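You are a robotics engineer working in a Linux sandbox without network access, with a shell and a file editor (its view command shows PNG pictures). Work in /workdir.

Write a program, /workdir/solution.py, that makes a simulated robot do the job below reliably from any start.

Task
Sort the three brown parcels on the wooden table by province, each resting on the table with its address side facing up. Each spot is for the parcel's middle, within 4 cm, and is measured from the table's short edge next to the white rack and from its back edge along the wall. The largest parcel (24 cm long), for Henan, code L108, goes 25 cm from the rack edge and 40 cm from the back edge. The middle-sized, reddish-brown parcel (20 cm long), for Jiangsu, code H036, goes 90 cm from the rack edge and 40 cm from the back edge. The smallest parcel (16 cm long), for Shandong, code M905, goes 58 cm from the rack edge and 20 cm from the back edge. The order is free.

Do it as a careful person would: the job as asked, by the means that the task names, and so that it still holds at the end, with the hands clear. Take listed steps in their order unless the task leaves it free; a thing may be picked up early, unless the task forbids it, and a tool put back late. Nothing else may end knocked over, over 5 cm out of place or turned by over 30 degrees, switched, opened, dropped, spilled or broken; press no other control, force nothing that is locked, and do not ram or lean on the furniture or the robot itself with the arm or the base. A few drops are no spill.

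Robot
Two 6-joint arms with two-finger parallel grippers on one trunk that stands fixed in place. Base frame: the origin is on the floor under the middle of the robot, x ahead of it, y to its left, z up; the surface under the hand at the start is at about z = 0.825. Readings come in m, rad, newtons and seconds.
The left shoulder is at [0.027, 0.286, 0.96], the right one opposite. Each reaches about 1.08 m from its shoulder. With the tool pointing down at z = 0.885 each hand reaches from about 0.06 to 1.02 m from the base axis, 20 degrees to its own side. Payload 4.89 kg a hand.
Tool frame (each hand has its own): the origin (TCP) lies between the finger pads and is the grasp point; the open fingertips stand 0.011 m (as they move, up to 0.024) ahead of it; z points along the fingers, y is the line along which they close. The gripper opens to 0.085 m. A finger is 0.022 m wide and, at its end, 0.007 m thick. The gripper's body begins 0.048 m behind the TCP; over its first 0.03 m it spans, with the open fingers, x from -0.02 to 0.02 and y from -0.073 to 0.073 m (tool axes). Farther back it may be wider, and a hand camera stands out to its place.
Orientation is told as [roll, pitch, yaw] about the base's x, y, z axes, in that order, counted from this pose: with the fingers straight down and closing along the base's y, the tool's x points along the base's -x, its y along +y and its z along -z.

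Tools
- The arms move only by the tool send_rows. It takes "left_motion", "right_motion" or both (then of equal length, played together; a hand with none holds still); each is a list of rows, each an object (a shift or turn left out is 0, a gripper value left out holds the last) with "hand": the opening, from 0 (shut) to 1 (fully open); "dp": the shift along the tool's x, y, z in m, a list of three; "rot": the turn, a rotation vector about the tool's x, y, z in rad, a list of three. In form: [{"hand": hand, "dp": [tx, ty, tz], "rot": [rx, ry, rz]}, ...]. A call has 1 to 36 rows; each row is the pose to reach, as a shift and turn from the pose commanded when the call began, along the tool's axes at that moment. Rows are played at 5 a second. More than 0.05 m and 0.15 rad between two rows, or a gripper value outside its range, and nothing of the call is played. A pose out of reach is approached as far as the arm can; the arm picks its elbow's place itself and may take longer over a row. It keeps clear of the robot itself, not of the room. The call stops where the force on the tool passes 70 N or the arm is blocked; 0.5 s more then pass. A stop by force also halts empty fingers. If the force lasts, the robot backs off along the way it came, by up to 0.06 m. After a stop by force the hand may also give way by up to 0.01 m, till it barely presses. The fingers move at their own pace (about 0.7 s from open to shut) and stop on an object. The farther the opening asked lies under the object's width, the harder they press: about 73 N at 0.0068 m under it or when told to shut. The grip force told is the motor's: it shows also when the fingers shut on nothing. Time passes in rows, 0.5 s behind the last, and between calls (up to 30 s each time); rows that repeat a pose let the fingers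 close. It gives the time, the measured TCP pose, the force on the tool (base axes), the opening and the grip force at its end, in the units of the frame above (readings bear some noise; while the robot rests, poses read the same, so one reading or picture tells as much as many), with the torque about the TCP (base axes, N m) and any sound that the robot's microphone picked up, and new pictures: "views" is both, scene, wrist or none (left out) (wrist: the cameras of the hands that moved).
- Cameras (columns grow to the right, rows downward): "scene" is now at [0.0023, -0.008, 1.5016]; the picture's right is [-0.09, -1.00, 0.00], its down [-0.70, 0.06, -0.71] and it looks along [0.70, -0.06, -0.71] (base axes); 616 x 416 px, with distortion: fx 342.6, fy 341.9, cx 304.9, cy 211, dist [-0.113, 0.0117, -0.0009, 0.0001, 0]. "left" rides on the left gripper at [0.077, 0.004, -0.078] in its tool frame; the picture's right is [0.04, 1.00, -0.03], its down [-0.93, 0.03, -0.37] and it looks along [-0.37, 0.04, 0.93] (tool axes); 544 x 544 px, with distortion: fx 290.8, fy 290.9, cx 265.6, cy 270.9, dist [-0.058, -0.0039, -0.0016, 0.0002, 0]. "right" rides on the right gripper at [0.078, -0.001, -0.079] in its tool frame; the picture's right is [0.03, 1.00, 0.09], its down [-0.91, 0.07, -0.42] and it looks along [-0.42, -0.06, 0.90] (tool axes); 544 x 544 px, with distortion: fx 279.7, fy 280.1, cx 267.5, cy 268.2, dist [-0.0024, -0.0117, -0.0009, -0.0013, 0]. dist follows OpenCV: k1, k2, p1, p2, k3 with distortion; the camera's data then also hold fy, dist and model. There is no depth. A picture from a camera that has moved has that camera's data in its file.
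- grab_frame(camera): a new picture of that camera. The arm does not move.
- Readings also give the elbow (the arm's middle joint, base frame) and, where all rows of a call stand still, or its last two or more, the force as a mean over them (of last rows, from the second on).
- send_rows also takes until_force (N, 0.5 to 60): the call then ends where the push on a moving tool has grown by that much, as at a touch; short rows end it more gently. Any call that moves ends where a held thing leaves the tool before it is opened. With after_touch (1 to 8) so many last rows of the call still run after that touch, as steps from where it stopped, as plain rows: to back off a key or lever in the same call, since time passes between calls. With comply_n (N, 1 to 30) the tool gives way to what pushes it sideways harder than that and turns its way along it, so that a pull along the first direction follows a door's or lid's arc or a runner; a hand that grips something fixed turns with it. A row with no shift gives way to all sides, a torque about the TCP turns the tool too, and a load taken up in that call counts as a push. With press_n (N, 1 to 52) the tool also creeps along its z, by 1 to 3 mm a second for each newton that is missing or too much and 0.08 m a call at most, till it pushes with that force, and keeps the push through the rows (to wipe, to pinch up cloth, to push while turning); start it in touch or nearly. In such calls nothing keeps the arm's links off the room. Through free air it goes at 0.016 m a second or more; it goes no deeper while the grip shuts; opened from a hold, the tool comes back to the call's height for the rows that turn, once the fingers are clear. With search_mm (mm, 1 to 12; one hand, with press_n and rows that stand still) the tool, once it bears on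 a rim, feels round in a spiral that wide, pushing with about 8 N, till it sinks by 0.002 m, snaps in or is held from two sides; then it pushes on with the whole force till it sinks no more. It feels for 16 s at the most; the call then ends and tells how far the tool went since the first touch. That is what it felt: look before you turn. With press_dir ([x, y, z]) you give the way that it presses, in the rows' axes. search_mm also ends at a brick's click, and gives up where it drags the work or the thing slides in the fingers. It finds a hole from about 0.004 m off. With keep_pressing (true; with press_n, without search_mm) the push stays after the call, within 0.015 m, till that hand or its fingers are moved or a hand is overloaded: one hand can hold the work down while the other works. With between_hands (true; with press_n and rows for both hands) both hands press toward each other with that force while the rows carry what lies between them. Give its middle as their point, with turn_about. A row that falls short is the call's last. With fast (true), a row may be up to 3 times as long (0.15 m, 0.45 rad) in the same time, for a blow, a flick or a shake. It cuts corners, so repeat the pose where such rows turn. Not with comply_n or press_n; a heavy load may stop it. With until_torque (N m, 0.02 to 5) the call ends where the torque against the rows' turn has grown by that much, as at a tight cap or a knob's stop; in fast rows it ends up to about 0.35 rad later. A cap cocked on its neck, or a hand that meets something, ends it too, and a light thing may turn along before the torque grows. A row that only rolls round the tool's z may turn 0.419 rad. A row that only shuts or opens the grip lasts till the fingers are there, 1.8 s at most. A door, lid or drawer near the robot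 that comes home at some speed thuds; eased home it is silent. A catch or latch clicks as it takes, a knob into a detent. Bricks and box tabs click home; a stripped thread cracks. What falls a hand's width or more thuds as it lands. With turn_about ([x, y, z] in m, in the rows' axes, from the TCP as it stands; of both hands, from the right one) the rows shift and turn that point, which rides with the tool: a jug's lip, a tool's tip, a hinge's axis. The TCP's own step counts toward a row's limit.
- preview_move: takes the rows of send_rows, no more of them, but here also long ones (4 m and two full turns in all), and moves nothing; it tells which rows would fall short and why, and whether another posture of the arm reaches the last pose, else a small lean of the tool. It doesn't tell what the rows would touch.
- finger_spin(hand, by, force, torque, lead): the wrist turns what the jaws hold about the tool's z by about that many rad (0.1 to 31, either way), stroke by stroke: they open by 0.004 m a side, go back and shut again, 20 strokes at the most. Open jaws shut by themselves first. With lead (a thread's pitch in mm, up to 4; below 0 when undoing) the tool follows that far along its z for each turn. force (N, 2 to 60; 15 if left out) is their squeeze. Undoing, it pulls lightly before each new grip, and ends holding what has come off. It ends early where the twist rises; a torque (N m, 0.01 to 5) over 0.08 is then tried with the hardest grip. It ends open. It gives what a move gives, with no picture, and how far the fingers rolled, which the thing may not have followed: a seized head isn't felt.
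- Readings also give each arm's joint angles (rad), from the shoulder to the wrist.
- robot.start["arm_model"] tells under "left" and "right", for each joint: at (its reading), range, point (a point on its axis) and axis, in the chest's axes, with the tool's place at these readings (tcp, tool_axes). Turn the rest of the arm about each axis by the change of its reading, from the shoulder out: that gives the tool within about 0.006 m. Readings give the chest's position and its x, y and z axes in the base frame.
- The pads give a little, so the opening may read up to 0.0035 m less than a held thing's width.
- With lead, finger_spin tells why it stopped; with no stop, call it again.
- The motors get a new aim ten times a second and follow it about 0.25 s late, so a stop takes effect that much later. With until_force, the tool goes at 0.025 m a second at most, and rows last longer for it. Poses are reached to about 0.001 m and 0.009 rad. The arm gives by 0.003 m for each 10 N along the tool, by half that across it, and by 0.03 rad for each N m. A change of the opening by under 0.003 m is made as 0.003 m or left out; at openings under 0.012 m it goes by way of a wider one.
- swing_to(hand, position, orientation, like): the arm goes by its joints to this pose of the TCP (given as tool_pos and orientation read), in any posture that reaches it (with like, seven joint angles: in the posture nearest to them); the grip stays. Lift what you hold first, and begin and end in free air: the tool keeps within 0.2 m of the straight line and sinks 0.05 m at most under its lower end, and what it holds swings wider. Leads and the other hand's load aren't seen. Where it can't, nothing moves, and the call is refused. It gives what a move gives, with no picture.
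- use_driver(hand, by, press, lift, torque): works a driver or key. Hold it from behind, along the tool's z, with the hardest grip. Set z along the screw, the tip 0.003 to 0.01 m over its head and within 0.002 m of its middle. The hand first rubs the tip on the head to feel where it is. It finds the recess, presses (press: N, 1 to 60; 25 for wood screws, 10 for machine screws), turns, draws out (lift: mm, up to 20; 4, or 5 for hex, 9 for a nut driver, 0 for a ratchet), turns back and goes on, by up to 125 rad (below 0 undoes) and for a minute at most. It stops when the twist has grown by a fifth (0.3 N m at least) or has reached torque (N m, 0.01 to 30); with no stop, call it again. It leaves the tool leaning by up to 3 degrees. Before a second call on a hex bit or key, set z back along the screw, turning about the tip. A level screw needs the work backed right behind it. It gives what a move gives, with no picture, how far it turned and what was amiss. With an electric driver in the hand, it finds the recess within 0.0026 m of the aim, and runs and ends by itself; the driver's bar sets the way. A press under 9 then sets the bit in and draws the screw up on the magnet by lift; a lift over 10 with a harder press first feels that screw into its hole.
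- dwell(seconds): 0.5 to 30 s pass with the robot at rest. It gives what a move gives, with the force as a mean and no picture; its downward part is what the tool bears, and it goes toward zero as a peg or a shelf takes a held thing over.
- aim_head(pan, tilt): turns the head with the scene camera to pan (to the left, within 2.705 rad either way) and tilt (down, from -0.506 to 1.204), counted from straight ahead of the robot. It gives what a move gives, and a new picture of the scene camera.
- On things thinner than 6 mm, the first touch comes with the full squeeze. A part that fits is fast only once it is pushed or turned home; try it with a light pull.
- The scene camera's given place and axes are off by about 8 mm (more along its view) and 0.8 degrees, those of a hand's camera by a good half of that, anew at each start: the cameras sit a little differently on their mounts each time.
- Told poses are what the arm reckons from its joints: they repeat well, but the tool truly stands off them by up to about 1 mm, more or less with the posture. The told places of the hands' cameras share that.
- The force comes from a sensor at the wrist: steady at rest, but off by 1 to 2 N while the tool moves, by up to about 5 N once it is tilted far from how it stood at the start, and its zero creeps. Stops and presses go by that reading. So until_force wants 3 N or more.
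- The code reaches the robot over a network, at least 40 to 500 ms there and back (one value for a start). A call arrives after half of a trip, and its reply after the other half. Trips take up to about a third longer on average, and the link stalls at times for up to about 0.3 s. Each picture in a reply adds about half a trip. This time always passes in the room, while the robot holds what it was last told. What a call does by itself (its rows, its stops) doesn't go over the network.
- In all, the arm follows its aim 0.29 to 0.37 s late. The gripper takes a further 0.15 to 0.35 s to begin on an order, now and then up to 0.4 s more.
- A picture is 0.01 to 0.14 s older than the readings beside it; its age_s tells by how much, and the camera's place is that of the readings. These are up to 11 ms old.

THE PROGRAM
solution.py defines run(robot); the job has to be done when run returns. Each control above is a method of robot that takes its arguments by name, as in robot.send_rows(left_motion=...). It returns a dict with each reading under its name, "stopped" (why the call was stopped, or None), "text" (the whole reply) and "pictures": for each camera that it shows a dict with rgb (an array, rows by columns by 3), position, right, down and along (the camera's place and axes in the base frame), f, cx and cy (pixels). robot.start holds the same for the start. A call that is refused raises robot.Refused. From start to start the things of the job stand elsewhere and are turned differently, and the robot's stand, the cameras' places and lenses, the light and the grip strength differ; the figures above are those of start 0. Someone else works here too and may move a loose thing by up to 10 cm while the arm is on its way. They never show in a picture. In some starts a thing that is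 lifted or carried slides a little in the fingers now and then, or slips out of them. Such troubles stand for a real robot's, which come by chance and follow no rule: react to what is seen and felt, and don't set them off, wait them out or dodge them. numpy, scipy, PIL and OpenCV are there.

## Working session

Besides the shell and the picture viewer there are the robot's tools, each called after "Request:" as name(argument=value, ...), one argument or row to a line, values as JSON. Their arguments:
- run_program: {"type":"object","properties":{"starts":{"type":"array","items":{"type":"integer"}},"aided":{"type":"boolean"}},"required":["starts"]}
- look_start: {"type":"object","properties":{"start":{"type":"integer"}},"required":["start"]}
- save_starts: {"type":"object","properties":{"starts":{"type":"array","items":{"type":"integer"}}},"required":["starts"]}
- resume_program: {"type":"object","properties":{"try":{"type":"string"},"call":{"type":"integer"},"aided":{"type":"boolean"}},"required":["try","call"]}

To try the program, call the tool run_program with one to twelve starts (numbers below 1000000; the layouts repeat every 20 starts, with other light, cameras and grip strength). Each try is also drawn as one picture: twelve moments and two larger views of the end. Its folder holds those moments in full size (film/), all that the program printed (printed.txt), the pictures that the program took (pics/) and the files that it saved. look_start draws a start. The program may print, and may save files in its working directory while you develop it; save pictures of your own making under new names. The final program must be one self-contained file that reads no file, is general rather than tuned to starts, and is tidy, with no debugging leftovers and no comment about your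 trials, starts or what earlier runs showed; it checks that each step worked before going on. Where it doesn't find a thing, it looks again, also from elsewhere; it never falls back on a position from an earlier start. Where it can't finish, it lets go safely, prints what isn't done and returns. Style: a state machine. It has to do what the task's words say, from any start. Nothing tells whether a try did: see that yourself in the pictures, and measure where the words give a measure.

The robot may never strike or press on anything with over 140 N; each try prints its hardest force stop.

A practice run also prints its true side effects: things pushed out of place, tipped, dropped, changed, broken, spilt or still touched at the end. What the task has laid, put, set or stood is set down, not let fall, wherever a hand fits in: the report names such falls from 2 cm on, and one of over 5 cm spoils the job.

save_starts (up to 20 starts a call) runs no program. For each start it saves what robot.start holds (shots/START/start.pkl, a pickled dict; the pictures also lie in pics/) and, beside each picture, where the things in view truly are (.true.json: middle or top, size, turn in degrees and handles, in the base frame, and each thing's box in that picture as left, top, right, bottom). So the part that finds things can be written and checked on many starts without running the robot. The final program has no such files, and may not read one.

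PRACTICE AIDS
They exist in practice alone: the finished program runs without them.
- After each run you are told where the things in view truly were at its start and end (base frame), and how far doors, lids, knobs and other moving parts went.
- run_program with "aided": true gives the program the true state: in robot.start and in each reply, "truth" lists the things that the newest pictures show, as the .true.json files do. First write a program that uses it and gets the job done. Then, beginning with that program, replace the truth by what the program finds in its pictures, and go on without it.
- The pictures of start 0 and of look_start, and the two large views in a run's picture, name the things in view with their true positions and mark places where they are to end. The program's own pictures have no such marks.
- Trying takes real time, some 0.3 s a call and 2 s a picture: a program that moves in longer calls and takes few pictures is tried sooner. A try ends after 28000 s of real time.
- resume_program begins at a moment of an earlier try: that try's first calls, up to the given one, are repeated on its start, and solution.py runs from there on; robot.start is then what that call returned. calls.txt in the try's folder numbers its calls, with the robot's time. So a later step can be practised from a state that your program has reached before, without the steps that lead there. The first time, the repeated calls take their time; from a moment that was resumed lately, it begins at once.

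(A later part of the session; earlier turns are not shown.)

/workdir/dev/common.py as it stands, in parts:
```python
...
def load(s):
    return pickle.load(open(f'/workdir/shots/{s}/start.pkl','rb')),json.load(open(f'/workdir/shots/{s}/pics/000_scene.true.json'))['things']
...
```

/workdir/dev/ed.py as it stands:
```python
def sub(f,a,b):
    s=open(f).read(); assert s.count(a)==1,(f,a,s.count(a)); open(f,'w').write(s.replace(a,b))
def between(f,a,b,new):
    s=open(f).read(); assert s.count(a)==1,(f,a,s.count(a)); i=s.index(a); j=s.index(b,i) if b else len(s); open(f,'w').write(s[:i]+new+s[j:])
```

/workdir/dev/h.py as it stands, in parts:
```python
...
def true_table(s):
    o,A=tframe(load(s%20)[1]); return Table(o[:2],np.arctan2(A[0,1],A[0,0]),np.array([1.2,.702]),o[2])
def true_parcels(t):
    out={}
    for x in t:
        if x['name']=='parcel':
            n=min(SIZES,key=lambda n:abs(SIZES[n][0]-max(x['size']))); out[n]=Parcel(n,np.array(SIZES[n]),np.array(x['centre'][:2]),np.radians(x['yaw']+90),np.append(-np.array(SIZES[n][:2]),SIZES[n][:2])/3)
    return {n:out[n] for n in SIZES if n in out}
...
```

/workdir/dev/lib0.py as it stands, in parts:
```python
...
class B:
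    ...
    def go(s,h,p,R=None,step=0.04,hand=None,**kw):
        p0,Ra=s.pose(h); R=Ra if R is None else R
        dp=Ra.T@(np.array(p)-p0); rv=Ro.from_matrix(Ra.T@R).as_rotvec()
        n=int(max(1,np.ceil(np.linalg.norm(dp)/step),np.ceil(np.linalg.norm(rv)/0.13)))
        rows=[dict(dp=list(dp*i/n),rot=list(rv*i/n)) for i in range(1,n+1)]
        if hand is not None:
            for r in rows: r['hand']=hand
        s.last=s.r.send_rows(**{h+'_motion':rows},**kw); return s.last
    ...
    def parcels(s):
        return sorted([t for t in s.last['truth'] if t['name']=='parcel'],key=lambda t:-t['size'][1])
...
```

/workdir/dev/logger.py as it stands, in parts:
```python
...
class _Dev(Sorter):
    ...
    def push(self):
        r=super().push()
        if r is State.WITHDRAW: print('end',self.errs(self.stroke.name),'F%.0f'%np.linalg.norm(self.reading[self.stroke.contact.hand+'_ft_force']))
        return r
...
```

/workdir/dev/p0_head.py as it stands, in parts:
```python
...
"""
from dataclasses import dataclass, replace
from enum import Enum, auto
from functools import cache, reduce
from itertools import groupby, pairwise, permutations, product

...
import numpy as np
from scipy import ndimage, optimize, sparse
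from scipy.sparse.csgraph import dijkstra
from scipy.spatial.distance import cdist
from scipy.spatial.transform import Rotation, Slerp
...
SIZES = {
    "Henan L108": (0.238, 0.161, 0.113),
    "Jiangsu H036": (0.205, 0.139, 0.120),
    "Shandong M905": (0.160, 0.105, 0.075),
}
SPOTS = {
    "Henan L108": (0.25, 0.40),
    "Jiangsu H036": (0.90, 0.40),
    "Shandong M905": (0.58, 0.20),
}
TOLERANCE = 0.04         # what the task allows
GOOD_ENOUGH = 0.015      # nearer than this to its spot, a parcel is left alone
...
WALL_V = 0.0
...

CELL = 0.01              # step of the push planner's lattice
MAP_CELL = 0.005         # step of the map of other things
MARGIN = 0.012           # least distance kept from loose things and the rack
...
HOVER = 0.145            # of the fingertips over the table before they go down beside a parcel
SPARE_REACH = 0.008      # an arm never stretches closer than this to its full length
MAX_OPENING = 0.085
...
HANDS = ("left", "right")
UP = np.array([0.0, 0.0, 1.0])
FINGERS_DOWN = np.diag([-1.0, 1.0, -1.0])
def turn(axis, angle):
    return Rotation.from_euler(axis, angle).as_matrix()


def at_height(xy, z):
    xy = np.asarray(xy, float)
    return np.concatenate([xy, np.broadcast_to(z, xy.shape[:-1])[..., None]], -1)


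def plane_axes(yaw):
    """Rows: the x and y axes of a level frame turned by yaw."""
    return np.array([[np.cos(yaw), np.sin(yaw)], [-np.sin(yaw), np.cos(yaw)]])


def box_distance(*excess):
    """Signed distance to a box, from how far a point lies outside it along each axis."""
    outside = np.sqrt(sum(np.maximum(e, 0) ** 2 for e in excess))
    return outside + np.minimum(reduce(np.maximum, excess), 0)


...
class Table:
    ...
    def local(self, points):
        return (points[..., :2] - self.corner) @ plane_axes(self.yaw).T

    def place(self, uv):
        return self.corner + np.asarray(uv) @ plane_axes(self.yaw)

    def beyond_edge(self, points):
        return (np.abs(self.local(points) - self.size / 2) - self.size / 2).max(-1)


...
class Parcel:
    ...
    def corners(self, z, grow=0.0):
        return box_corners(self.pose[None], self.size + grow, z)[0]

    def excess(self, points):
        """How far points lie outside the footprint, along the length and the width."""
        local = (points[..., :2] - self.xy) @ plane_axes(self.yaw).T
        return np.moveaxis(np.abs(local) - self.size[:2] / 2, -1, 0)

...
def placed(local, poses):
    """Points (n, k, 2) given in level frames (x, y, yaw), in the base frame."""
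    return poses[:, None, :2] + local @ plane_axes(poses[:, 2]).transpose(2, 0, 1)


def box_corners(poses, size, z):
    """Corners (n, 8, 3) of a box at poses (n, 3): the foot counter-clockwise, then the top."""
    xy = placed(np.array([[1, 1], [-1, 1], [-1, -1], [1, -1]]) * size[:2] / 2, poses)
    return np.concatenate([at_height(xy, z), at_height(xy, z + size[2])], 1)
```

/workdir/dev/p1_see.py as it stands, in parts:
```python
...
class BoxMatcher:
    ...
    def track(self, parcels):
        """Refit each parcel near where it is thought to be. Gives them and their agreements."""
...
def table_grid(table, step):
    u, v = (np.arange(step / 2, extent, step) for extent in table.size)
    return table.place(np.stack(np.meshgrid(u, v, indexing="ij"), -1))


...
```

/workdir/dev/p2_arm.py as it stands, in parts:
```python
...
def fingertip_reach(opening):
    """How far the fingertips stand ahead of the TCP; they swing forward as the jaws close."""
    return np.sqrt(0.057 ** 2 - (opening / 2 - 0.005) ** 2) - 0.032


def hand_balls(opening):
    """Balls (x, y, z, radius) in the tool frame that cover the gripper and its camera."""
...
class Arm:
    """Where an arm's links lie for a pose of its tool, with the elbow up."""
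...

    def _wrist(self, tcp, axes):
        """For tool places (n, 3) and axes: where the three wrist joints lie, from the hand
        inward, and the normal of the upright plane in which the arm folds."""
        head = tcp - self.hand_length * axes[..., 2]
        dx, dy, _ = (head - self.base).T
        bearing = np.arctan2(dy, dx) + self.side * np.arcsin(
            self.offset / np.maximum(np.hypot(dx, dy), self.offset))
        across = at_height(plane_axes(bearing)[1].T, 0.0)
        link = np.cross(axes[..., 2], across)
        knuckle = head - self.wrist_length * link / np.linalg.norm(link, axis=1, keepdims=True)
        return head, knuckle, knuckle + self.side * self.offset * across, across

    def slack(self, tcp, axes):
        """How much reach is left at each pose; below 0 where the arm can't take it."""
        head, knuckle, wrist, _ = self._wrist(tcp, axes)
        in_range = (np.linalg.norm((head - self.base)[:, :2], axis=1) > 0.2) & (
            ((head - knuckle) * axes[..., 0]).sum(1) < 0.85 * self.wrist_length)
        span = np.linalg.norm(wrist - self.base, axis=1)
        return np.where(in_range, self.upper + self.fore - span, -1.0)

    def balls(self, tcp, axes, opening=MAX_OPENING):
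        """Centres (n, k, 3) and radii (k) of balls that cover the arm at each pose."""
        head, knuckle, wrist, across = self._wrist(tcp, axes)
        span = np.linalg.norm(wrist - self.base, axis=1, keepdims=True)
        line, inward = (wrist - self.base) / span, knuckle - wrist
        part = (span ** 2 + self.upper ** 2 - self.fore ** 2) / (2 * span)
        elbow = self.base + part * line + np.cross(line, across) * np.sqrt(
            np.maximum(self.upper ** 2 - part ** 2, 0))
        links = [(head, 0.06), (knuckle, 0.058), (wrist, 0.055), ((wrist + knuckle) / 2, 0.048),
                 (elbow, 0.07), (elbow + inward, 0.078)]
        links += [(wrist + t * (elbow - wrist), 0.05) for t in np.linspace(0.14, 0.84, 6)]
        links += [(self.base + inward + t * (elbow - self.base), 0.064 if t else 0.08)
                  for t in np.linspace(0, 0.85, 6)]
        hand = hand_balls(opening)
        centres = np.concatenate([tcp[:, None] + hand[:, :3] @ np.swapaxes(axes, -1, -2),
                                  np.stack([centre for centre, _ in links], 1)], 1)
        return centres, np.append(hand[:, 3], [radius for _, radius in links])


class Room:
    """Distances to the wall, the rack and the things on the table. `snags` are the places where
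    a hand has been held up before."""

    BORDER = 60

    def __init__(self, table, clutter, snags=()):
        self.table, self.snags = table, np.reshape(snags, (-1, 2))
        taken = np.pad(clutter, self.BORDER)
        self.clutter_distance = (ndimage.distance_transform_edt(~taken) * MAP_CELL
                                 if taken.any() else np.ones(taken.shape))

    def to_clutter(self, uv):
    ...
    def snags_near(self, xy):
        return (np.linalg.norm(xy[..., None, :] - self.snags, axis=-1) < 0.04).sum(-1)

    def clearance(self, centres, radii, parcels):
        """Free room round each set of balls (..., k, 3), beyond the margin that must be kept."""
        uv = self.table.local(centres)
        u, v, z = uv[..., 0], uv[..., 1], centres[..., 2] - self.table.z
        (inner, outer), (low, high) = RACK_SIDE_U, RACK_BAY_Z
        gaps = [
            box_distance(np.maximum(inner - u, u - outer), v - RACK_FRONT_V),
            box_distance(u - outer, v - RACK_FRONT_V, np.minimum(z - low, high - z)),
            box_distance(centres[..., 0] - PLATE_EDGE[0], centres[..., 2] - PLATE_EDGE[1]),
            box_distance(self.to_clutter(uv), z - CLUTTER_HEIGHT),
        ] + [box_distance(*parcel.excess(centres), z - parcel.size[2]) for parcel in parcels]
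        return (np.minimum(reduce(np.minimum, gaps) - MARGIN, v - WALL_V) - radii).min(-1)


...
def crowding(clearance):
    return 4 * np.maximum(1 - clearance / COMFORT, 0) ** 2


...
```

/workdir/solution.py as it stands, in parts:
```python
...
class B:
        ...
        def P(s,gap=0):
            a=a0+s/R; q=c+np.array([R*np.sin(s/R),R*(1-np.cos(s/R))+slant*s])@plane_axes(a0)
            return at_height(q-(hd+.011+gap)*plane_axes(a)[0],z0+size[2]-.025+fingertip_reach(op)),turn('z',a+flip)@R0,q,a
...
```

Request:
save_starts(
  starts=[100,101,102,103,104,105,106,107,108,109,110,111,112,113,114,115,116,117,118,119],
)

```text
shots/100: start.pkl, pics/000_scene.true.json, pics/000_right.true.json, pics/000_left.true.json
shots/101: start.pkl, pics/000_scene.true.json, pics/000_right.true.json, pics/000_left.true.json
shots/102: start.pkl, pics/000_scene.true.json, pics/000_right.true.json, pics/000_left.true.json
shots/103: start.pkl, pics/000_scene.true.json, pics/000_right.true.json, pics/000_left.true.json
shots/104: start.pkl, pics/000_scene.true.json, pics/000_right.true.json, pics/000_left.true.json
shots/105: start.pkl, pics/000_scene.true.json, pics/000_right.true.json, pics/000_left.true.json
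shots/106: start.pkl, pics/000_scene.true.json, pics/000_right.true.json, pics/000_left.true.json
shots/107: start.pkl, pics/000_scene.true.json, pics/000_right.true.json, pics/000_left.true.json
shots/108: start.pkl, pics/000_scene.true.json, pics/000_right.true.json, pics/000_left.true.json
shots/109: start.pkl, pics/000_scene.true.json, pics/000_right.true.json, pics/000_left.true.json
shots/110: start.pkl, pics/000_scene.true.json, pics/000_right.true.json, pics/000_left.true.json
shots/111: start.pkl, pics/000_scene.true.json, pics/000_right.true.json, pics/000_left.true.json
shots/112: start.pkl, pics/000_scene.true.json, pics/000_right.true.json, pics/000_left.true.json
shots/113: start.pkl, pics/000_scene.true.json, pics/000_right.true.json, pics/000_left.true.json
shots/114: start.pkl, pics/000_scene.true.json, pics/000_right.true.json, pics/000_left.true.json
shots/115: start.pkl, pics/000_scene.true.json, pics/000_right.true.json, pics/000_left.true.json
shots/116: start.pkl, pics/000_scene.true.json, pics/000_right.true.json, pics/000_left.true.json
shots/117: start.pkl, pics/000_scene.true.json, pics/000_right.true.json, pics/000_left.true.json
shots/118: start.pkl, pics/000_scene.true.json, pics/000_right.true.json, pics/000_left.true.json
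shots/119: start.pkl, pics/000_scene.true.json, pics/000_right.true.json, pics/000_left.true.json
```

Request:
save_starts(
  starts=[120,121,122,123,124,125,126,127,128,129,130,131,132,133,134,135,136,137,138,139],
)

```text
shots/120: start.pkl, pics/000_scene.true.json, pics/000_right.true.json, pics/000_left.true.json
shots/121: start.pkl, pics/000_scene.true.json, pics/000_right.true.json, pics/000_left.true.json
shots/122: start.pkl, pics/000_scene.true.json, pics/000_right.true.json, pics/000_left.true.json
shots/123: start.pkl, pics/000_scene.true.json, pics/000_right.true.json, pics/000_left.true.json
shots/124: start.pkl, pics/000_scene.true.json, pics/000_right.true.json, pics/000_left.true.json
shots/125: start.pkl, pics/000_scene.true.json, pics/000_right.true.json, pics/000_left.true.json
shots/126: start.pkl, pics/000_scene.true.json, pics/000_right.true.json, pics/000_left.true.json
shots/127: start.pkl, pics/000_scene.true.json, pics/000_right.true.json, pics/000_left.true.json
shots/128: start.pkl, pics/000_scene.true.json, pics/000_right.true.json, pics/000_left.true.json
shots/129: start.pkl, pics/000_scene.true.json, pics/000_right.true.json, pics/000_left.true.json
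shots/130: start.pkl, pics/000_scene.true.json, pics/000_right.true.json, pics/000_left.true.json
shots/131: start.pkl, pics/000_scene.true.json, pics/000_right.true.json, pics/000_left.true.json
shots/132: start.pkl, pics/000_scene.true.json, pics/000_right.true.json, pics/000_left.true.json
shots/133: start.pkl, pics/000_scene.true.json, pics/000_right.true.json, pics/000_left.true.json
shots/134: start.pkl, pics/000_scene.true.json, pics/000_right.true.json, pics/000_left.true.json
shots/135: start.pkl, pics/000_scene.true.json, pics/000_right.true.json, pics/000_left.true.json
shots/136: start.pkl, pics/000_scene.true.json, pics/000_right.true.json, pics/000_left.true.json
shots/137: start.pkl, pics/000_scene.true.json, pics/000_right.true.json, pics/000_left.true.json
shots/138: start.pkl, pics/000_scene.true.json, pics/000_right.true.json, pics/000_left.true.json
shots/139: start.pkl, pics/000_scene.true.json, pics/000_right.true.json, pics/000_left.true.json
```

Request:
save_starts(
  starts=[140,141,142,143,144,145,146,147,148,149,150,151,152,153,154,155,156,157,158,159],
)

```text
shots/140: start.pkl, pics/000_scene.true.json, pics/000_right.true.json, pics/000_left.true.json
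shots/141: start.pkl, pics/000_scene.true.json, pics/000_right.true.json, pics/000_left.true.json
shots/142: start.pkl, pics/000_scene.true.json, pics/000_right.true.json, pics/000_left.true.json
shots/143: start.pkl, pics/000_scene.true.json, pics/000_right.true.json, pics/000_left.true.json
shots/144: start.pkl, pics/000_scene.true.json, pics/000_right.true.json, pics/000_left.true.json
shots/145: start.pkl, pics/000_scene.true.json, pics/000_right.true.json, pics/000_left.true.json
shots/146: start.pkl, pics/000_scene.true.json, pics/000_right.true.json, pics/000_left.true.json
shots/147: start.pkl, pics/000_scene.true.json, pics/000_right.true.json, pics/000_left.true.json
shots/148: start.pkl, pics/000_scene.true.json, pics/000_right.true.json, pics/000_left.true.json
shots/149: start.pkl, pics/000_scene.true.json, pics/000_right.true.json, pics/000_left.true.json
shots/150: start.pkl, pics/000_scene.true.json, pics/000_right.true.json, pics/000_left.true.json
shots/151: start.pkl, pics/000_scene.true.json, pics/000_right.true.json, pics/000_left.true.json
shots/152: start.pkl, pics/000_scene.true.json, pics/000_right.true.json, pics/000_left.true.json
shots/153: start.pkl, pics/000_scene.true.json, pics/000_right.true.json, pics/000_left.true.json
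shots/154: start.pkl, pics/000_scene.true.json, pics/000_right.true.json, pics/000_left.true.json
shots/155: start.pkl, pics/000_scene.true.json, pics/000_right.true.json, pics/000_left.true.json
shots/156: start.pkl, pics/000_scene.true.json, pics/000_right.true.json, pics/000_left.true.json
shots/157: start.pkl, pics/000_scene.true.json, pics/000_right.true.json, pics/000_left.true.json
shots/158: start.pkl, pics/000_scene.true.json, pics/000_right.true.json, pics/000_left.true.json
shots/159: start.pkl, pics/000_scene.true.json, pics/000_right.true.json, pics/000_left.true.json
```

```bash
cd /workdir/dev && cat >> h.py <<'E'
import json
def all_things(s):
    out={}
    for f in glob.glob(f'/workdir/shots/{s}/pics/*.true.json'):
        for x in json.load(open(f))['things']: out[x['name'],tuple(x['size'])]=x
    return list(out.values())
E
python3 - <<'E'
from h import *
for s in list(range(20))+list(range(100,160)):
    t=all_things(s); T=true_table(s); P=true_parcels(t); P0=true_parcels(load(s%20)[1]); d=load(s)[0]
    same=max(np.linalg.norm(P[n].xy-P0[n].xy) for n in P)
    o=''
    for x in t:
        if x['name'] in('parcel','wooden table') or 'centre' not in x: continue
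        c=np.array(x['centre']); r=x['size'][0]/2
        o+=' %s%s gap%.0f spot%s'%(x['name'][:4],T.local(c).round(2),100*(min(box_distance(*p.excess(c)) for p in P.values())-r),[round(100*(np.linalg.norm(T.local(c)-q)-r)) for q in SPOTS.values()])
    print(s,'%.3f'%same,np.round(T.local(np.array(d['right_tool_pos'])),2),o)
E
```

```text
0 0.000 [-0.25  0.42] 
1 0.000 [0.35 0.34]  kitc[0.1  0.23] gap8 spot[17, 76, 43] pen [1.13 0.42] gap23 spot[84, 19, 55]
2 0.000 [0.37 0.39]  pen [0.2  0.12] gap26 spot[25, 71, 35]
3 0.000 [0.32 0.43]  roll[0.81 0.08] gap11 spot[62, 31, 23]
4 0.000 [0.35 0.47]  kitc[0.81 0.09] gap14 spot[58, 27, 20]
5 0.000 [0.24 0.36]  pen [0.74 0.21] gap6 spot[49, 20, 12] kitc[1.08 0.56] gap29 spot[79, 18, 56] roll[1.14 0.3 ] gap14 spot[87, 24, 54]
6 0.000 [0.07 0.68]  roll[1.14 0.44] gap28 spot[87, 22, 59] pen [1.12 0.58] gap37 spot[84, 24, 61] kitc[1.1  0.26] gap7 spot[80, 19, 47]
7 0.000 [0.22 0.43] 
8 0.000 [0.35 0.38]  pen [0.89 0.08] gap19 spot[67, 28, 29] roll[1.07 0.08] gap13 spot[85, 33, 48] kitc[0.08 0.14] gap12 spot[25, 80, 45]
9 0.000 [0.26 0.31]  kitc[0.83 0.14] gap20 spot[58, 21, 20] roll[1.05 0.22] gap25 spot[80, 21, 45] pen [0.41 0.1 ] gap7 spot[30, 53, 16]
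10 0.000 [0.45 0.34]  roll[0.11 0.19] gap17 spot[22, 79, 44]
11 0.000 [0.4  0.33]  roll[1.12 0.27] gap12 spot[85, 23, 52]
12 0.000 [0.25 0.41]  roll[0.1  0.56] gap21 spot[19, 79, 57] kitc[0.31 0.1 ] gap12 spot[25, 61, 23] pen [0.09 0.19] gap21 spot[23, 80, 45]
13 0.000 [0.2  0.36] 
14 0.000 [0.41 0.33]  pen [0.35 0.13] gap10 spot[25, 57, 20] kitc[0.17 0.11] gap10 spot[24, 73, 36] roll[1.12 0.12] gap9 spot[89, 33, 52]
15 0.000 [0.3 0.4]  roll[1.07 0.41] gap30 spot[79, 14, 50] kitc[0.12 0.09] gap13 spot[28, 78, 42]
16 0.000 [0.28 0.42] 
17 0.000 [-0.05  0.68]  pen [1.04 0.23] gap15 spot[77, 18, 42]
18 0.000 [0.35 0.45] 
19 0.000 [0.4  0.38] 
100 0.000 [0.21 0.44]  roll[0.42 0.1 ] gap14 spot[32, 54, 16]
101 0.000 [0.23 0.33]  kitc[0.1  0.23] gap8 spot[17, 76, 43] pen [1.13 0.42] gap23 spot[84, 19, 55]
102 0.000 [0.39 0.46] 
103 0.001 [0.24 0.43]  roll[0.81 0.08] gap11 spot[62, 31, 23]
104 0.000 [-0.02  0.68]  kitc[0.81 0.09] gap14 spot[58, 27, 20]
105 0.000 [0.38 0.35]  pen [0.74 0.21] gap6 spot[49, 20, 12] kitc[1.08 0.56] gap29 spot[79, 18, 56] roll[1.14 0.3 ] gap14 spot[87, 24, 54]
106 0.000 [0.27 0.33]  kitc[1.1  0.26] gap7 spot[80, 19, 47] roll[1.14 0.44] gap28 spot[87, 22, 59] pen [1.12 0.58] gap37 spot[84, 24, 61]
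107 0.000 [0.2  0.31] 
108 0.000 [0.33 0.31]  roll[1.07 0.08] gap13 spot[85, 33, 48] pen [0.89 0.08] gap19 spot[67, 28, 29] kitc[0.08 0.14] gap12 spot[25, 80, 45]
109 0.000 [0.24 0.32]  kitc[0.83 0.14] gap20 spot[58, 21, 20] pen [0.41 0.1 ] gap7 spot[30, 53, 16] roll[1.05 0.22] gap25 spot[80, 21, 45]
110 0.000 [0.35 0.36]  roll[0.11 0.19] gap17 spot[22, 79, 44]
111 0.000 [-0.01  0.61]  pen [0.07 0.6 ] gap33 spot[23, 81, 61] roll[1.12 0.27] gap12 spot[85, 23, 52]
112 0.000 [0.32 0.31]  kitc[0.31 0.1 ] gap12 spot[25, 61, 23] pen [0.09 0.19] gap21 spot[23, 80, 45] roll[0.1  0.56] gap21 spot[19, 79, 57]
113 0.001 [0.23 0.36] 
114 0.000 [0.45 0.47]  roll[1.12 0.12] gap9 spot[89, 33, 52]
115 0.001 [0.25 0.3 ]  roll[1.07 0.41] gap30 spot[79, 14, 50] kitc[0.12 0.09] gap13 spot[28, 79, 42]
116 0.000 [0.29 0.35] 
117 0.001 [-0.05  0.66]  pen [1.04 0.23] gap15 spot[77, 18, 42]
118 0.000 [0.32 0.37] 
119 0.000 [0.38 0.37] 
120 0.000 [0.05 0.66] 
121 0.000 [0.31 0.52]  kitc[0.1  0.23] gap8 spot[17, 76, 43] pen [1.13 0.42] gap23 spot[84, 19, 55]
122 0.000 [0.48 0.44] 
123 0.000 [0.05 0.74] 
124 0.000 [-0.02  0.68]  kitc[0.81 0.09] gap14 spot[58, 27, 20]
125 0.000 [-0.03  0.65]  kitc[1.08 0.56] gap29 spot[79, 18, 56] roll[1.14 0.3 ] gap14 spot[87, 24, 54] pen [0.74 0.21] gap6 spot[49, 20, 12]
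126 0.000 [0.37 0.32]  kitc[1.1  0.26] gap7 spot[80, 19, 47] roll[1.14 0.44] gap28 spot[87, 22, 59] pen [1.12 0.58] gap37 spot[84, 24, 61]
127 0.000 [0.22 0.4 ] 
128 0.000 [0.35 0.34]  roll[1.07 0.08] gap13 spot[85, 33, 48] pen [0.89 0.08] gap19 spot[67, 28, 29] kitc[0.08 0.14] gap12 spot[25, 80, 45]
129 0.000 [0.27 0.37]  kitc[0.83 0.14] gap20 spot[58, 21, 20] pen [0.41 0.1 ] gap7 spot[30, 53, 16] roll[1.05 0.22] gap25 spot[80, 21, 45]
130 0.000 [0.43 0.41]  roll[0.11 0.19] gap17 spot[22, 79, 44]
131 0.000 [0.27 0.34]  pen [0.07 0.6 ] gap33 spot[23, 81, 61] roll[1.12 0.27] gap12 spot[85, 23, 52]
132 0.000 [0.28 0.34]  kitc[0.31 0.1 ] gap12 spot[25, 60, 23] roll[0.1  0.55] gap21 spot[19, 79, 57] pen [0.09 0.19] gap21 spot[23, 80, 45]
133 0.001 [0.27 0.33]  pen [1.15 0.17] gap18 spot[89, 30, 53]
134 0.000 [0.4  0.49]  roll[1.12 0.12] gap9 spot[89, 33, 52] pen [0.35 0.13] gap10 spot[25, 57, 20]
135 0.000 [0.37 0.41]  roll[1.07 0.41] gap30 spot[79, 14, 50] kitc[0.12 0.09] gap13 spot[28, 78, 42]
136 0.000 [0.39 0.54] 
137 0.001 [0.26 0.33]  pen [1.04 0.23] gap15 spot[77, 18, 42]
138 0.000 [0.35 0.41] 
139 0.000 [0.44 0.42] 
140 0.000 [0.22 0.39]  roll[0.42 0.1 ] gap14 spot[32, 54, 16]
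141 0.000 [0.27 0.47]  kitc[0.1  0.23] gap8 spot[17, 76, 43] pen [1.13 0.42] gap23 spot[84, 19, 55]
142 0.000 [0.41 0.45]  pen [0.2  0.12] gap26 spot[25, 71, 35]
143 0.000 [0.4 0.5]  roll[0.81 0.08] gap11 spot[62, 31, 23]
144 0.000 [-0.02  0.67]  kitc[0.81 0.09] gap14 spot[58, 27, 20]
145 0.000 [0.28 0.43]  pen [0.74 0.21] gap6 spot[49, 20, 12] roll[1.14 0.3 ] gap14 spot[87, 24, 54] kitc[1.08 0.56] gap29 spot[79, 18, 56]
146 0.000 [0.35 0.37]  roll[1.14 0.44] gap28 spot[87, 22, 59] kitc[1.1  0.26] gap7 spot[80, 19, 47] pen [1.12 0.58] gap37 spot[84, 24, 61]
147 0.000 [0.18 0.37] 
148 0.000 [0.29 0.32]  roll[1.07 0.08] gap13 spot[85, 33, 48] kitc[0.08 0.14] gap12 spot[25, 80, 45] pen [0.89 0.08] gap19 spot[67, 28, 29]
149 0.000 [0.27 0.32]  kitc[0.83 0.14] gap20 spot[58, 21, 20] roll[1.05 0.22] gap25 spot[80, 21, 45] pen [0.41 0.1 ] gap7 spot[30, 53, 16]
150 0.000 [0.36 0.25]  roll[0.11 0.19] gap17 spot[22, 79, 44]
151 0.001 [0.35 0.41]  roll[1.12 0.27] gap12 spot[85, 23, 52] pen [0.07 0.6 ] gap33 spot[23, 81, 61]
152 0.000 [0.3  0.37]  kitc[0.31 0.1 ] gap12 spot[25, 61, 23] roll[0.1  0.56] gap21 spot[19, 79, 57] pen [0.09 0.19] gap21 spot[23, 80, 45]
153 0.001 [0.03 0.71] 
154 0.000 [0.4 0.4]  pen [0.35 0.13] gap10 spot[25, 57, 20] kitc[0.17 0.11] gap10 spot[24, 73, 36]
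155 0.000 [0.28 0.46]  roll[1.07 0.41] gap30 spot[79, 14, 50]
156 0.000 [0.02 0.65] 
157 0.001 [0.31 0.5 ]  pen [1.04 0.23] gap15 spot[77, 18, 42]
158 0.000 [0.32 0.35] 
159 0.000 [0.48 0.41] 
```

```bash
cd /workdir/dev && mkdir -p bak2 && cp p*.py logger.py bak2/ && cat > p3_plan.py <<'E'
# -------------------------------------------------------------------------- planning pushes

@dataclass(frozen=True, eq=False)
class Contact:
    """One way, or an array of ways, of laying two fingers against the middle of a side face.
    They are given in a frame under the parcel's middle whose x is the heading of the push."""
    axes: np.ndarray
    offset: np.ndarray
    rise: np.ndarray     # from there up to where the fingertips pass over all parcels
    opening: float

    def __getitem__(self, index):
        return Contact(self.axes[index], self.offset[index], self.rise[index], self.opening)

    @property
    def tilt(self):
        return np.arccos(np.minimum(-self.axes[..., 2, 2], 1.0))

    def tool(self, track, gap=0.0):
        """Tool places and axes along a track (n, 3) of the parcel's x, y and heading."""
        frames = turn("z", track[:, 2:])
        offsets = np.einsum("nij,...j->...ni", frames, self.offset - [gap, 0, 0])
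        return at_height(track[:, :2], 0.0) + offsets, frames @ self.axes[..., None, :, :]


@dataclass(frozen=True, eq=False)
class Stroke:
    """One push without letting go."""
    name: str
    hand: str
    contact: Contact
    gap: float           # between fingers and face while the hand goes down
    track: np.ndarray


def contacts(depth, width, height, z):
    """The hand poses to try on a face. A hand may lean over the parcel or along the face, which
    lends reach and keeps the wrist off the wall and the rack."""
    opening, found = min(MAX_OPENING, width - 0.045), []
    for flip, over, along in product((0, np.pi), (0, 0.21, 0.42), (0, -0.2, 0.2, -0.38, 0.38)):
        axes = turn("y", over) @ turn("x", along) @ turn("z", flip) @ FINGERS_DOWN
        tips = np.array([[-0.011 * np.cos(flip), y * (opening / 2 + 0.0035),
                          fingertip_reach(opening)] for y in (-1, 1)]) @ axes.T
        lower, upper = tips[tips[:, 2].argsort()]
        bite = 0.025 - 0.025 * abs(along)
        offset = np.array([-depth / 2 - upper[0] - bite * np.tan(over), 0,
                           z + height - bite - upper[2]])
        found.append((axes, offset, z + HOVER - offset[2] - lower[2]))
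    return Contact(*map(np.array, zip(*found)), opening)


def arcs(start, bends, lengths):
    """Tracks (bends, lengths, 3) from a place and heading, each of one curvature."""
    turned = np.outer(bends, lengths)
    chord, mean = lengths * np.sinc(turned / (2 * np.pi)), start[2] + turned / 2
    return start + np.stack([chord * np.cos(mean), chord * np.sin(mean), turned], -1)


def arc_to(starts, target):
    """Curvature and length of the arcs that lead from places and headings to a target."""
    way = target - starts[..., :2]
    chord = np.linalg.norm(way, axis=-1) + 1e-6
    off = (np.arctan2(way[..., 1], way[..., 0]) - starts[..., 2] + np.pi) % (2 * np.pi) - np.pi
    return 2 * np.sin(off) / chord, chord / np.maximum(np.sinc(off / np.pi), 1e-6)


class PushPlanner:
    """Searches, cheapest first, for strokes that slide one parcel to an acceptable place.

    Two fingers on a face steer a parcel like a cart: it follows straight lines and wide arcs
    without any need of friction at the fingers.
    """

    FACES = np.outer(np.arange(4), [0, 0, np.pi / 2])   # from a parcel's pose to its four headings
    STEP, LONGEST, MOST_TURN = 0.015, 0.42, 0.9
    STROKE_COST = 0.2    # costs are in metres of easy pushing
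    DRIFT = 0.05         # how far a parcel may stray for each metre pushed

    def __init__(self, room, arms, parcel, others):
        self.room, self.arms, self.parcel, self.others = room, arms, parcel, others
        length, width, height = parcel.size
        self.contacts = [contacts(*size, height, room.table.z)
                         for size in ((length, width), (width, length))]
        self.spot = room.table.place(SPOTS[parcel.name])
        self.most_bend = 1 / (1.2 * np.hypot(length, width))
        foot = box_corners(np.zeros((1, 3)), parcel.size, 0.0)[0, :4, :2]
        self.rim = np.linspace(foot, np.roll(foot, 1, 0), 7, endpoint=False).reshape(1, -1, 2)

    def parcel_room(self, poses):
        table = self.room.table
        points = at_height(placed(self.rim, poses.reshape(-1, 3)), table.z + 0.06)
        free = self.room.clearance(points, 0.0, self.others, wall_v=WALL_V - 0.008)
        return np.minimum(free, 0.025 - table.beyond_edge(points).max(-1)).reshape(poses.shape[:-1])

    def _hand_room(self, hand, contact, track, gap=0.0):
        arm, table = self.arms[hand], self.room.table
        tcp, axes = contact.tool(track, gap)
        return reduce(np.minimum, [
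            self.room.clearance(*arm.balls(tcp, axes, contact.opening), self.others),
            arm.slack(tcp + contact.rise[:, None, None] * UP, axes) - SPARE_REACH,
            arm.side * (table.local(tcp)[..., 0] - table.size[0] / 2) + CROSS_OVER])

    def _entries(self, hand, contact, start):
        """The best few contacts with which a hand can go down: they, their gaps and costs."""
        tcp, axes = contact.tool(start[None])
        to_wall = -plane_axes(self.room.table.yaw)[1] @ axes[:, 0, :2]
        contact = contact[(to_wall[:, 0] < 0.35) & (to_wall[:, 2] > -0.1)]
        behind = arcs(start, [0.0], np.array([0.0, -GAP, -2 * GAP]))[0]
        free = np.minimum.accumulate(self._hand_room(hand, contact, behind), axis=1)
        cost = (self.STROKE_COST + 0.2 * contact.tilt + 0.08 * crowding(free[:, 1])
                + 0.5 * self.room.snags_near(tcp[0, 0, :2]))
        best = [k for k in cost.argsort() if free[k, 1] > 0][:3]
        return contact[best], np.where(free[best, 2] > GAP, 2 * GAP, GAP), cost[best]

    def _fan(self, pose, face):
        """All strokes on one face: (cost, end pose, hand, contact, gap, track) for each."""
        start = pose + self.FACES[face]
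        bend, length = arc_to(start, self.spot)
        bends = np.append([0, -0.5, 0.5, -1, 1], np.clip(bend / self.most_bend, -1, 1))
        step = max(length / np.ceil(length / self.STEP), self.STEP / 2)
        lengths = np.arange(0, self.LONGEST, step)
        tracks = arcs(start, bends * self.most_bend, lengths)
        free = None
        for hand in HANDS:
            options, gaps, entry_cost = self._entries(hand, self.contacts[face % 2], start)
            if not len(gaps):
                continue
            if free is None:
                free = self.parcel_room(tracks - self.FACES[face])
            fits = np.logical_and.accumulate((free > min(0, free[0, 0]) - 0.001) & (
                np.abs(tracks[..., 2] - start[2]) < self.MOST_TURN), axis=1)
            hand_room, snags = np.full((len(gaps),) + fits.shape, -1.0), np.zeros(fits.shape)
            hand_room[:, fits] = self._hand_room(hand, options, tracks[fits])
            snags[fits] = self.room.snags_near(options[0].tool(tracks[fits])[0][:, :2])
            rate = (1 + 0.3 * options.tilt[:, None, None] + 0.6 * bends[:, None] ** 2 + 6 * snags
                    + crowding(free - self.DRIFT * lengths) + crowding(hand_room))
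            cost = (entry_cost[:, None, None] + 0.04 * crowding(hand_room)
                    + step * np.where(hand_room > 0, rate, np.inf).cumsum(2))
            best, cost = cost.argmin(0), cost.min(0)
            each = [(hand, options[k], gap) for k, gap in enumerate(gaps)]
            for arc, end in np.argwhere(np.isfinite(cost) & (lengths > 0)):
                yield (cost[arc, end], tracks[arc, end] - self.FACES[face],
                       (*each[best[arc, end]], tracks[arc, :end + 1]))

    def _search(self, end_cost, guess, patience):
        """Gives the cost and the strokes, or (inf, []). end_cost prices ending at each of some
        poses, and guess tells how much it would still cost to go on from them."""
        def cell(poses):
            return list(map(tuple, np.round((poses - self.parcel.pose) / [0.02, 0.02, 0.2])))

        best, tie = (end_cost(self.parcel.pose[None])[0], []), count()
        queue, done = [(0.0, next(tie), 0.0, (0, 0, 0), self.parcel.pose, [])], set()
        while queue and queue[0][0] < best[0] and len(done) < patience:
            _, _, spent, key, pose, strokes = heapq.heappop(queue)
            if key in done:
                continue
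            done.add(key)
            found = [stroke for face in range(4) for stroke in self._fan(pose, face)]
            if not found:
                continue
            costs, poses, more = zip(*found)
            costs, poses = spent + np.array(costs), np.array(poses)
            totals = costs + end_cost(poses)
            if totals.min() < best[0]:
                best = totals.min(), strokes + [more[totals.argmin()]]
                patience = min(patience, len(done) + 20)
            for rank, *node, stroke in zip(costs + guess(poses), costs, cell(poses), poses, more):
                heapq.heappush(queue, (rank, next(tie), *node, strokes + [stroke]))
        return best[0], [Stroke(self.parcel.name, *stroke) for stroke in best[1]]

    def to_spot(self, patience):
        def miss(poses):
            return np.linalg.norm(poses[:, :2] - self.spot, axis=1)

        def end_cost(poses):
            return np.where(miss(poses) < 0.7 * TOLERANCE, 0.3 * (miss(poses) / GOOD_ENOUGH) ** 2,
                            np.inf)

        def guess(poses):
            bend, length = arc_to(poses[:, None] + self.FACES, self.spot)
            direct = ((np.abs(bend) < self.most_bend) & (length < self.LONGEST)).any(1)
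            return 1.5 * (miss(poses) + self.STROKE_COST * (2 - direct))

        ends = np.array(list(product(*(self.spot[:, None] + [-0.018, 0, 0.018]), np.arange(8) * 0.4)))
        if self.parcel_room(ends).max() < 0:
            return np.inf, []
        return self._search(end_cost, guess, patience)

    def away_from(self, places, distances, patience):
        """Strokes that leave the parcel at least so far from each of the places."""
        def free(poses):
            return ((cdist(poses[:, :2], places) - distances).min(1)
                    - np.linalg.norm(self.parcel.size[:2]) / 2 - MARGIN)

        return self._search(lambda poses: np.where(free(poses) > 0, 0.05 * crowding(free(poses)), np.inf),
                            lambda poses: self.STROKE_COST + 2 * np.maximum(-free(poses), 0), patience)


class JobPlanner:
    """Chooses the order of the parcels, and clears the way where they block each other."""

    def __init__(self, room, arms, parcels, patience=200):
        self.room, self.arms, self.parcels, self.patience = room, arms, parcels, patience
        self.to_spot = cache(self._to_spot)

    def _to_spot(self, name, placed_before=frozenset(), alone=False):
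        others = [replace(other, xy=self.room.table.place(SPOTS[other.name]))
                  if other.name in placed_before else other
                  for other in self.parcels.values() if other.name != name and not alone]
        return PushPlanner(self.room, self.arms, self.parcels[name], others).to_spot(self.patience)

    def best_order(self, names):
        """The cheapest order in which each of these parcels can reach its spot, or None."""
        def cost(order):
            return sum(self.to_spot(name, frozenset(order[:i]))[0] for i, name in enumerate(order))

        order = min(permutations(names), key=cost)
        return order if np.isfinite(cost(order)) else None

    def make_way(self, name):
        """Strokes that take another parcel out of the way that this one would go."""
        strokes = self.to_spot(name, alone=True)[1]
        path = np.concatenate([stroke.track[:, :2] for stroke in strokes])
        hand_path = np.concatenate([s.contact.tool(s.track, s.gap)[0][:, :2] for s in strokes])
        widths = np.repeat([np.linalg.norm(self.parcels[name].size[:2]) / 2, 0.08], len(path))
        for blocker in (parcel for parcel in self.parcels.values() if parcel.name != name):
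            others = [parcel for parcel in self.parcels.values() if parcel is not blocker]
            aside = PushPlanner(self.room, self.arms, blocker, others).away_from(
                np.vstack([path, hand_path]), widths, self.patience)[1]
            if aside:
                return aside
        return []

    def next_strokes(self, names):
        """The strokes for the parcel that should move next; none if nothing can be done."""
        order = self.best_order(names)
        if order is None:
            names = [name for name in names if self.to_spot(name, alone=True)[1]]
            order = self.best_order(names)
        if order is None:
            for name in names:
                if strokes := self.make_way(name):
                    return strokes
        for name in order or names:
            if strokes := self.to_spot(name, frozenset())[1]:
                return strokes
        return []


E
python3 - <<'E'
from ed import *
f='p0_head.py'
sub(f,'from dataclasses','import heapq\nfrom dataclasses')
sub(f,'import groupby, pairwise','import count, pairwise')
sub(f,'''from scipy import ndimage, optimize, sparse
from scipy.sparse.csgraph import dijkstra
''','''from scipy import ndimage, optimize
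''')
sub(f,'''CELL = 0.01              # step of the push planner's lattice
''','')
sub(f,'''SPARE_REACH = ''','''GAP = 0.01               # least distance of the fingers from a parcel as they go down beside it
CROSS_OVER = 0.2         # how far a hand may work beyond the table's middle
SPARE_REACH = ''')
f='p2_arm.py'
between(f,'    def _wrist(self','class Room','''    def _wrist(self, tcp, axes):
        """For tool places (..., 3) and axes: where the three wrist joints lie, from the hand
        inward, and the normal of the upright plane in which the arm folds."""
        head = tcp - self.hand_length * axes[..., 2]
        dx, dy, _ = np.moveaxis(head - self.base, -1, 0)
        bearing = np.arctan2(dy, dx) + self.side * np.arcsin(
            self.offset / np.maximum(np.hypot(dx, dy), self.offset))
        across = np.stack([-np.sin(bearing), np.cos(bearing), 0 * bearing], -1)
        knuckle = head - self.wrist_length * unit(np.cross(axes[..., 2], across))
        return head, knuckle, knuckle + self.side * self.offset * across, across

    def slack(self, tcp, axes):
        """How much reach is left at each pose; below 0 where the arm can't take it."""
        head, knuckle, wrist, _ = self._wrist(tcp, axes)
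        in_range = (np.linalg.norm((head - self.base)[..., :2], axis=-1) > 0.2) & (
            ((head - knuckle) * axes[..., 0]).sum(-1) < 0.85 * self.wrist_length)
        span = np.linalg.norm(wrist - self.base, axis=-1)
        return np.where(in_range, self.upper + self.fore - span, -1.0)

    def balls(self, tcp, axes, opening=MAX_OPENING):
        """Centres (..., k, 3) and radii (k) of balls that cover the arm at each pose."""
        head, knuckle, wrist, across = self._wrist(tcp, axes)
        span = np.linalg.norm(wrist - self.base, axis=-1, keepdims=True)
        line, inward = (wrist - self.base) / span, knuckle - wrist
        part = (span ** 2 + self.upper ** 2 - self.fore ** 2) / (2 * span)
        elbow = self.base + part * line + np.cross(line, across) * np.sqrt(
            np.maximum(self.upper ** 2 - part ** 2, 0))
        links = [(head, 0.06), (knuckle, 0.058), (wrist, 0.055), ((wrist + knuckle) / 2, 0.048),
                 (elbow, 0.07), (elbow + inward, 0.078)]
        links += [(wrist + t * (elbow - wrist), 0.05) for t in np.linspace(0.14, 0.84, 6)]
        links += [(self.base + inward + t * (elbow - self.base), 0.064 if t else 0.08)
                  for t in np.linspace(0, 0.85, 6)]
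        hand = hand_balls(opening)
        centres = np.concatenate([tcp[..., None, :] + hand[:, :3] @ np.swapaxes(axes, -1, -2),
                                  np.stack([centre for centre, _ in links], -2)], -2)
        return centres, np.append(hand[:, 3], [radius for _, radius in links])


''')
sub('p0_head.py','def at_height(','''def unit(vectors):
    return vectors / (np.linalg.norm(vectors, axis=-1, keepdims=True) + 1e-12)


def at_height(''')
sub(f,'def clearance(self, centres, radii, parcels):','def clearance(self, centres, radii, parcels, wall_v=WALL_V):')
sub(f,'v - WALL_V) - radii)','v - wall_v) - radii)')
sub(f,'''        self.clutter_distance = (ndimage.distance_transform_edt(~taken) * MAP_CELL
                                 if taken.any() else np.ones(taken.shape))
''','''        outside, inside = map(ndimage.distance_transform_edt, (~taken, taken))
        self.clutter_distance = (outside - inside) * MAP_CELL if taken.any() else 1.0 + inside
''')
E
cat > t3.py <<'E'
from h import *
def clut(T,discs):
    g=table_grid(T,MAP_CELL); m=np.zeros(g.shape[:2],bool)
    for c,r in discs:
        for k,rr in((0,r+.003),(.03,r*.75)): m|=np.linalg.norm(g-c-k*unit(c-[.3,0]),axis=-1)<rr
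    return m
def simulate(T,P,discs,d,rng=None):
    arms={h:Arm(h,d) for h in HANDS}; room=Room(T,clut(T,discs)); out=''
    for it in range(25 if rng else 8):
        todo=[n for n in P if np.linalg.norm(P[n].xy-T.place(SPOTS[n]))>(GOOD_ENOUGH if rng else 0.028)]
        if not todo: return True,out
        S=JobPlanner(room,arms,P).next_strokes(todo)
        if not S: return all(np.linalg.norm(P[n].xy-T.place(SPOTS[n]))<.03 for n in P),out+' STUCK '+str([n[0] for n in todo])
        out+=' '+S[0].name[0]+':'; P=dict(P)
        for s in S[:1] if rng else S:
            L=np.linalg.norm((s.track[-1]-s.track[0])[:2]); a=s.track[-1,2]-s.track[0,2]
            out+='%s%d/%d/%d,'%(s.hand[0],100*L,np.degrees(a),np.degrees(s.contact.tilt))
            e=rng.normal(size=3)*[.002,.002+.04*L,.03] if rng else np.zeros(3)
            P[s.name]=replace(P[s.name],xy=s.track[-1,:2]+e[:2]@plane_axes(s.track[-1,2]),yaw=P[s.name].yaw+a+e[2])
    return False,out
def real(s):
    D={}
    for k in(0,100,120,140):
        for x in all_things(s%20+k):
            if x['name'] not in('parcel','wooden table') and 'centre' in x: D[x['name']]=(np.array(x['centre'][:2]),x['size'][0]/2)
    if s%20==18: D['p']=(np.array([.93,.364]),.04)
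    return true_table(s),true_parcels(load(s%20)[1]),list(D.values())
def rim(p): f=p.corners(0)[:4,:2]; return np.linspace(f,np.roll(f,1,0),8).reshape(-1,2)
def fake(s):
    rng=np.random.default_rng(s); T=true_table(int(rng.integers(20))); P={}
    for n,(lo,hi) in zip(SIZES,(((.1,.08),(.6,.45)),((.62,.07),(1.12,.55)),((.42,.12),(.82,.66)))):
        while 1:
            p=Parcel(n,np.array(SIZES[n]),T.place(rng.uniform(lo,hi)),rng.uniform(0,3.14),np.zeros(4))
            if T.beyond_edge(rim(p)).max()<-.01 and all(box_distance(*o.excess(rim(p))).min()>.03 for o in P.values()): break
        P[n]=p
    D=[]
    for r in rng.permutation([.056,.026,.04])[:rng.integers(0,4)]:
        for _ in range(200):
            uv=rng.uniform([.07,.07],[1.15,.62]); c=T.place(uv)
            if all(box_distance(*o.excess(c))>r+.06 for o in P.values()) and all(np.linalg.norm(uv-q)>r+m for q,m in zip(SPOTS.values(),(.17,.14,.12))) and all(np.linalg.norm(c-k)>r+q+.05 for k,q in D) and all(cdist(c[None],np.linspace(o.xy,T.place(SPOTS[n]),20)).min()>r+.1 for n,o in P.items()): D.append((c,r)); break
    return T,P,D
if __name__=='__main__':
  d=load(0)[0]
  for s in range(int(sys.argv[1]),int(sys.argv[2])):
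    t0=time.time()
    print(s,*simulate(*(real(s) if s<1000 else fake(s)),d,np.random.default_rng(s) if sys.argv[3:] else None),round(time.time()-t0),flush=True)
E
export OMP_NUM_THREADS=1 OPENBLAS_NUM_THREADS=1; (python3 t3.py 0 10 > a.txt & python3 t3.py 10 20 > b.txt; wait; cat a.txt b.txt)
```

```text
0 True  J:l15/-12/0, S:r18/41/0, H:r25/-28/16, 0
1 True  H:r8/-7/12,r22/-34/0, J:l18/-37/12, S:r40/-37/0, 3
2 True  H:r40/-34/24, S:l8/0/0,l27/-50/0, J:l23/42/0, 3
3 True  J:l24/48/24, S:l10/0/0,l4/5/0, H:r17/0/26,r10/-8/0, 2
4 True  H:r5/0/11,r20/-18/24, J:l11/11/0,l23/31/24, S:l9/-23/0, 1
5 True  H:r10/0/16,r24/18/24, J:l8/-8/11,l21/-38/0, S:l4/0/0,l21/-41/0, 2
6 True  H:r11/9/16,r19/16/26, S:l4/-5/0,l17/-42/0, J:l7/0/0,l23/30/0, 2
7 True  H:r5/0/0,r6/2/12, J:l25/0/0, S:l40/-41/0,l2/0/0, 3
8 True  H:r24/-42/0, J:l7/7/0,l12/22/0, S:l8/0/0,l28/-51/0, 3
9 True  J:l11/-22/0, S:l39/51/0, H:r18/31/0, 1
10 True  H:r17/0/0,r10/-8/0, J:l12/0/0,l9/2/0, S:l40/10/0,l7/1/0, 5
11 True  H:r11/0/24,r20/34/12, J:l10/19/21,l26/-27/0, S:l7/-9/0,l4/0/24, 4
12 True  H:r8/0/0,r10/-8/0, J:r10/-9/21,l24/-38/16, S:l40/40/0, 14
13 True  H:r10/8/12,r22/-5/16, J:l16/31/24,l28/-28/16, S:l8/0/0,l4/0/0, 8
14 True  H:r8/0/0,r6/-5/12, J:l7/0/0,l15/-25/0, S:l11/-1/0,l32/-4/0, 1
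15 True  H:r11/9/0,r13/18/11, J:r8/8/24,l25/47/0, S:l10/0/0,l27/50/0, 5
16 True  H:r8/4/0, J:l26/-40/11, S:r25/16/0, 0
17 True  J:l8/0/0,l20/35/0, S:r11/0/0,l18/46/0, H:r22/-4/26, 3
18 True  J:l11/-11/0, S:r22/41/0, H:r8/0/0,r6/-4/26, 1
19 True  H:r7/0/0,r23/-38/0, J:l12/0/0,l5/0/0, S:l26/50/0,l24/47/0, 3
```

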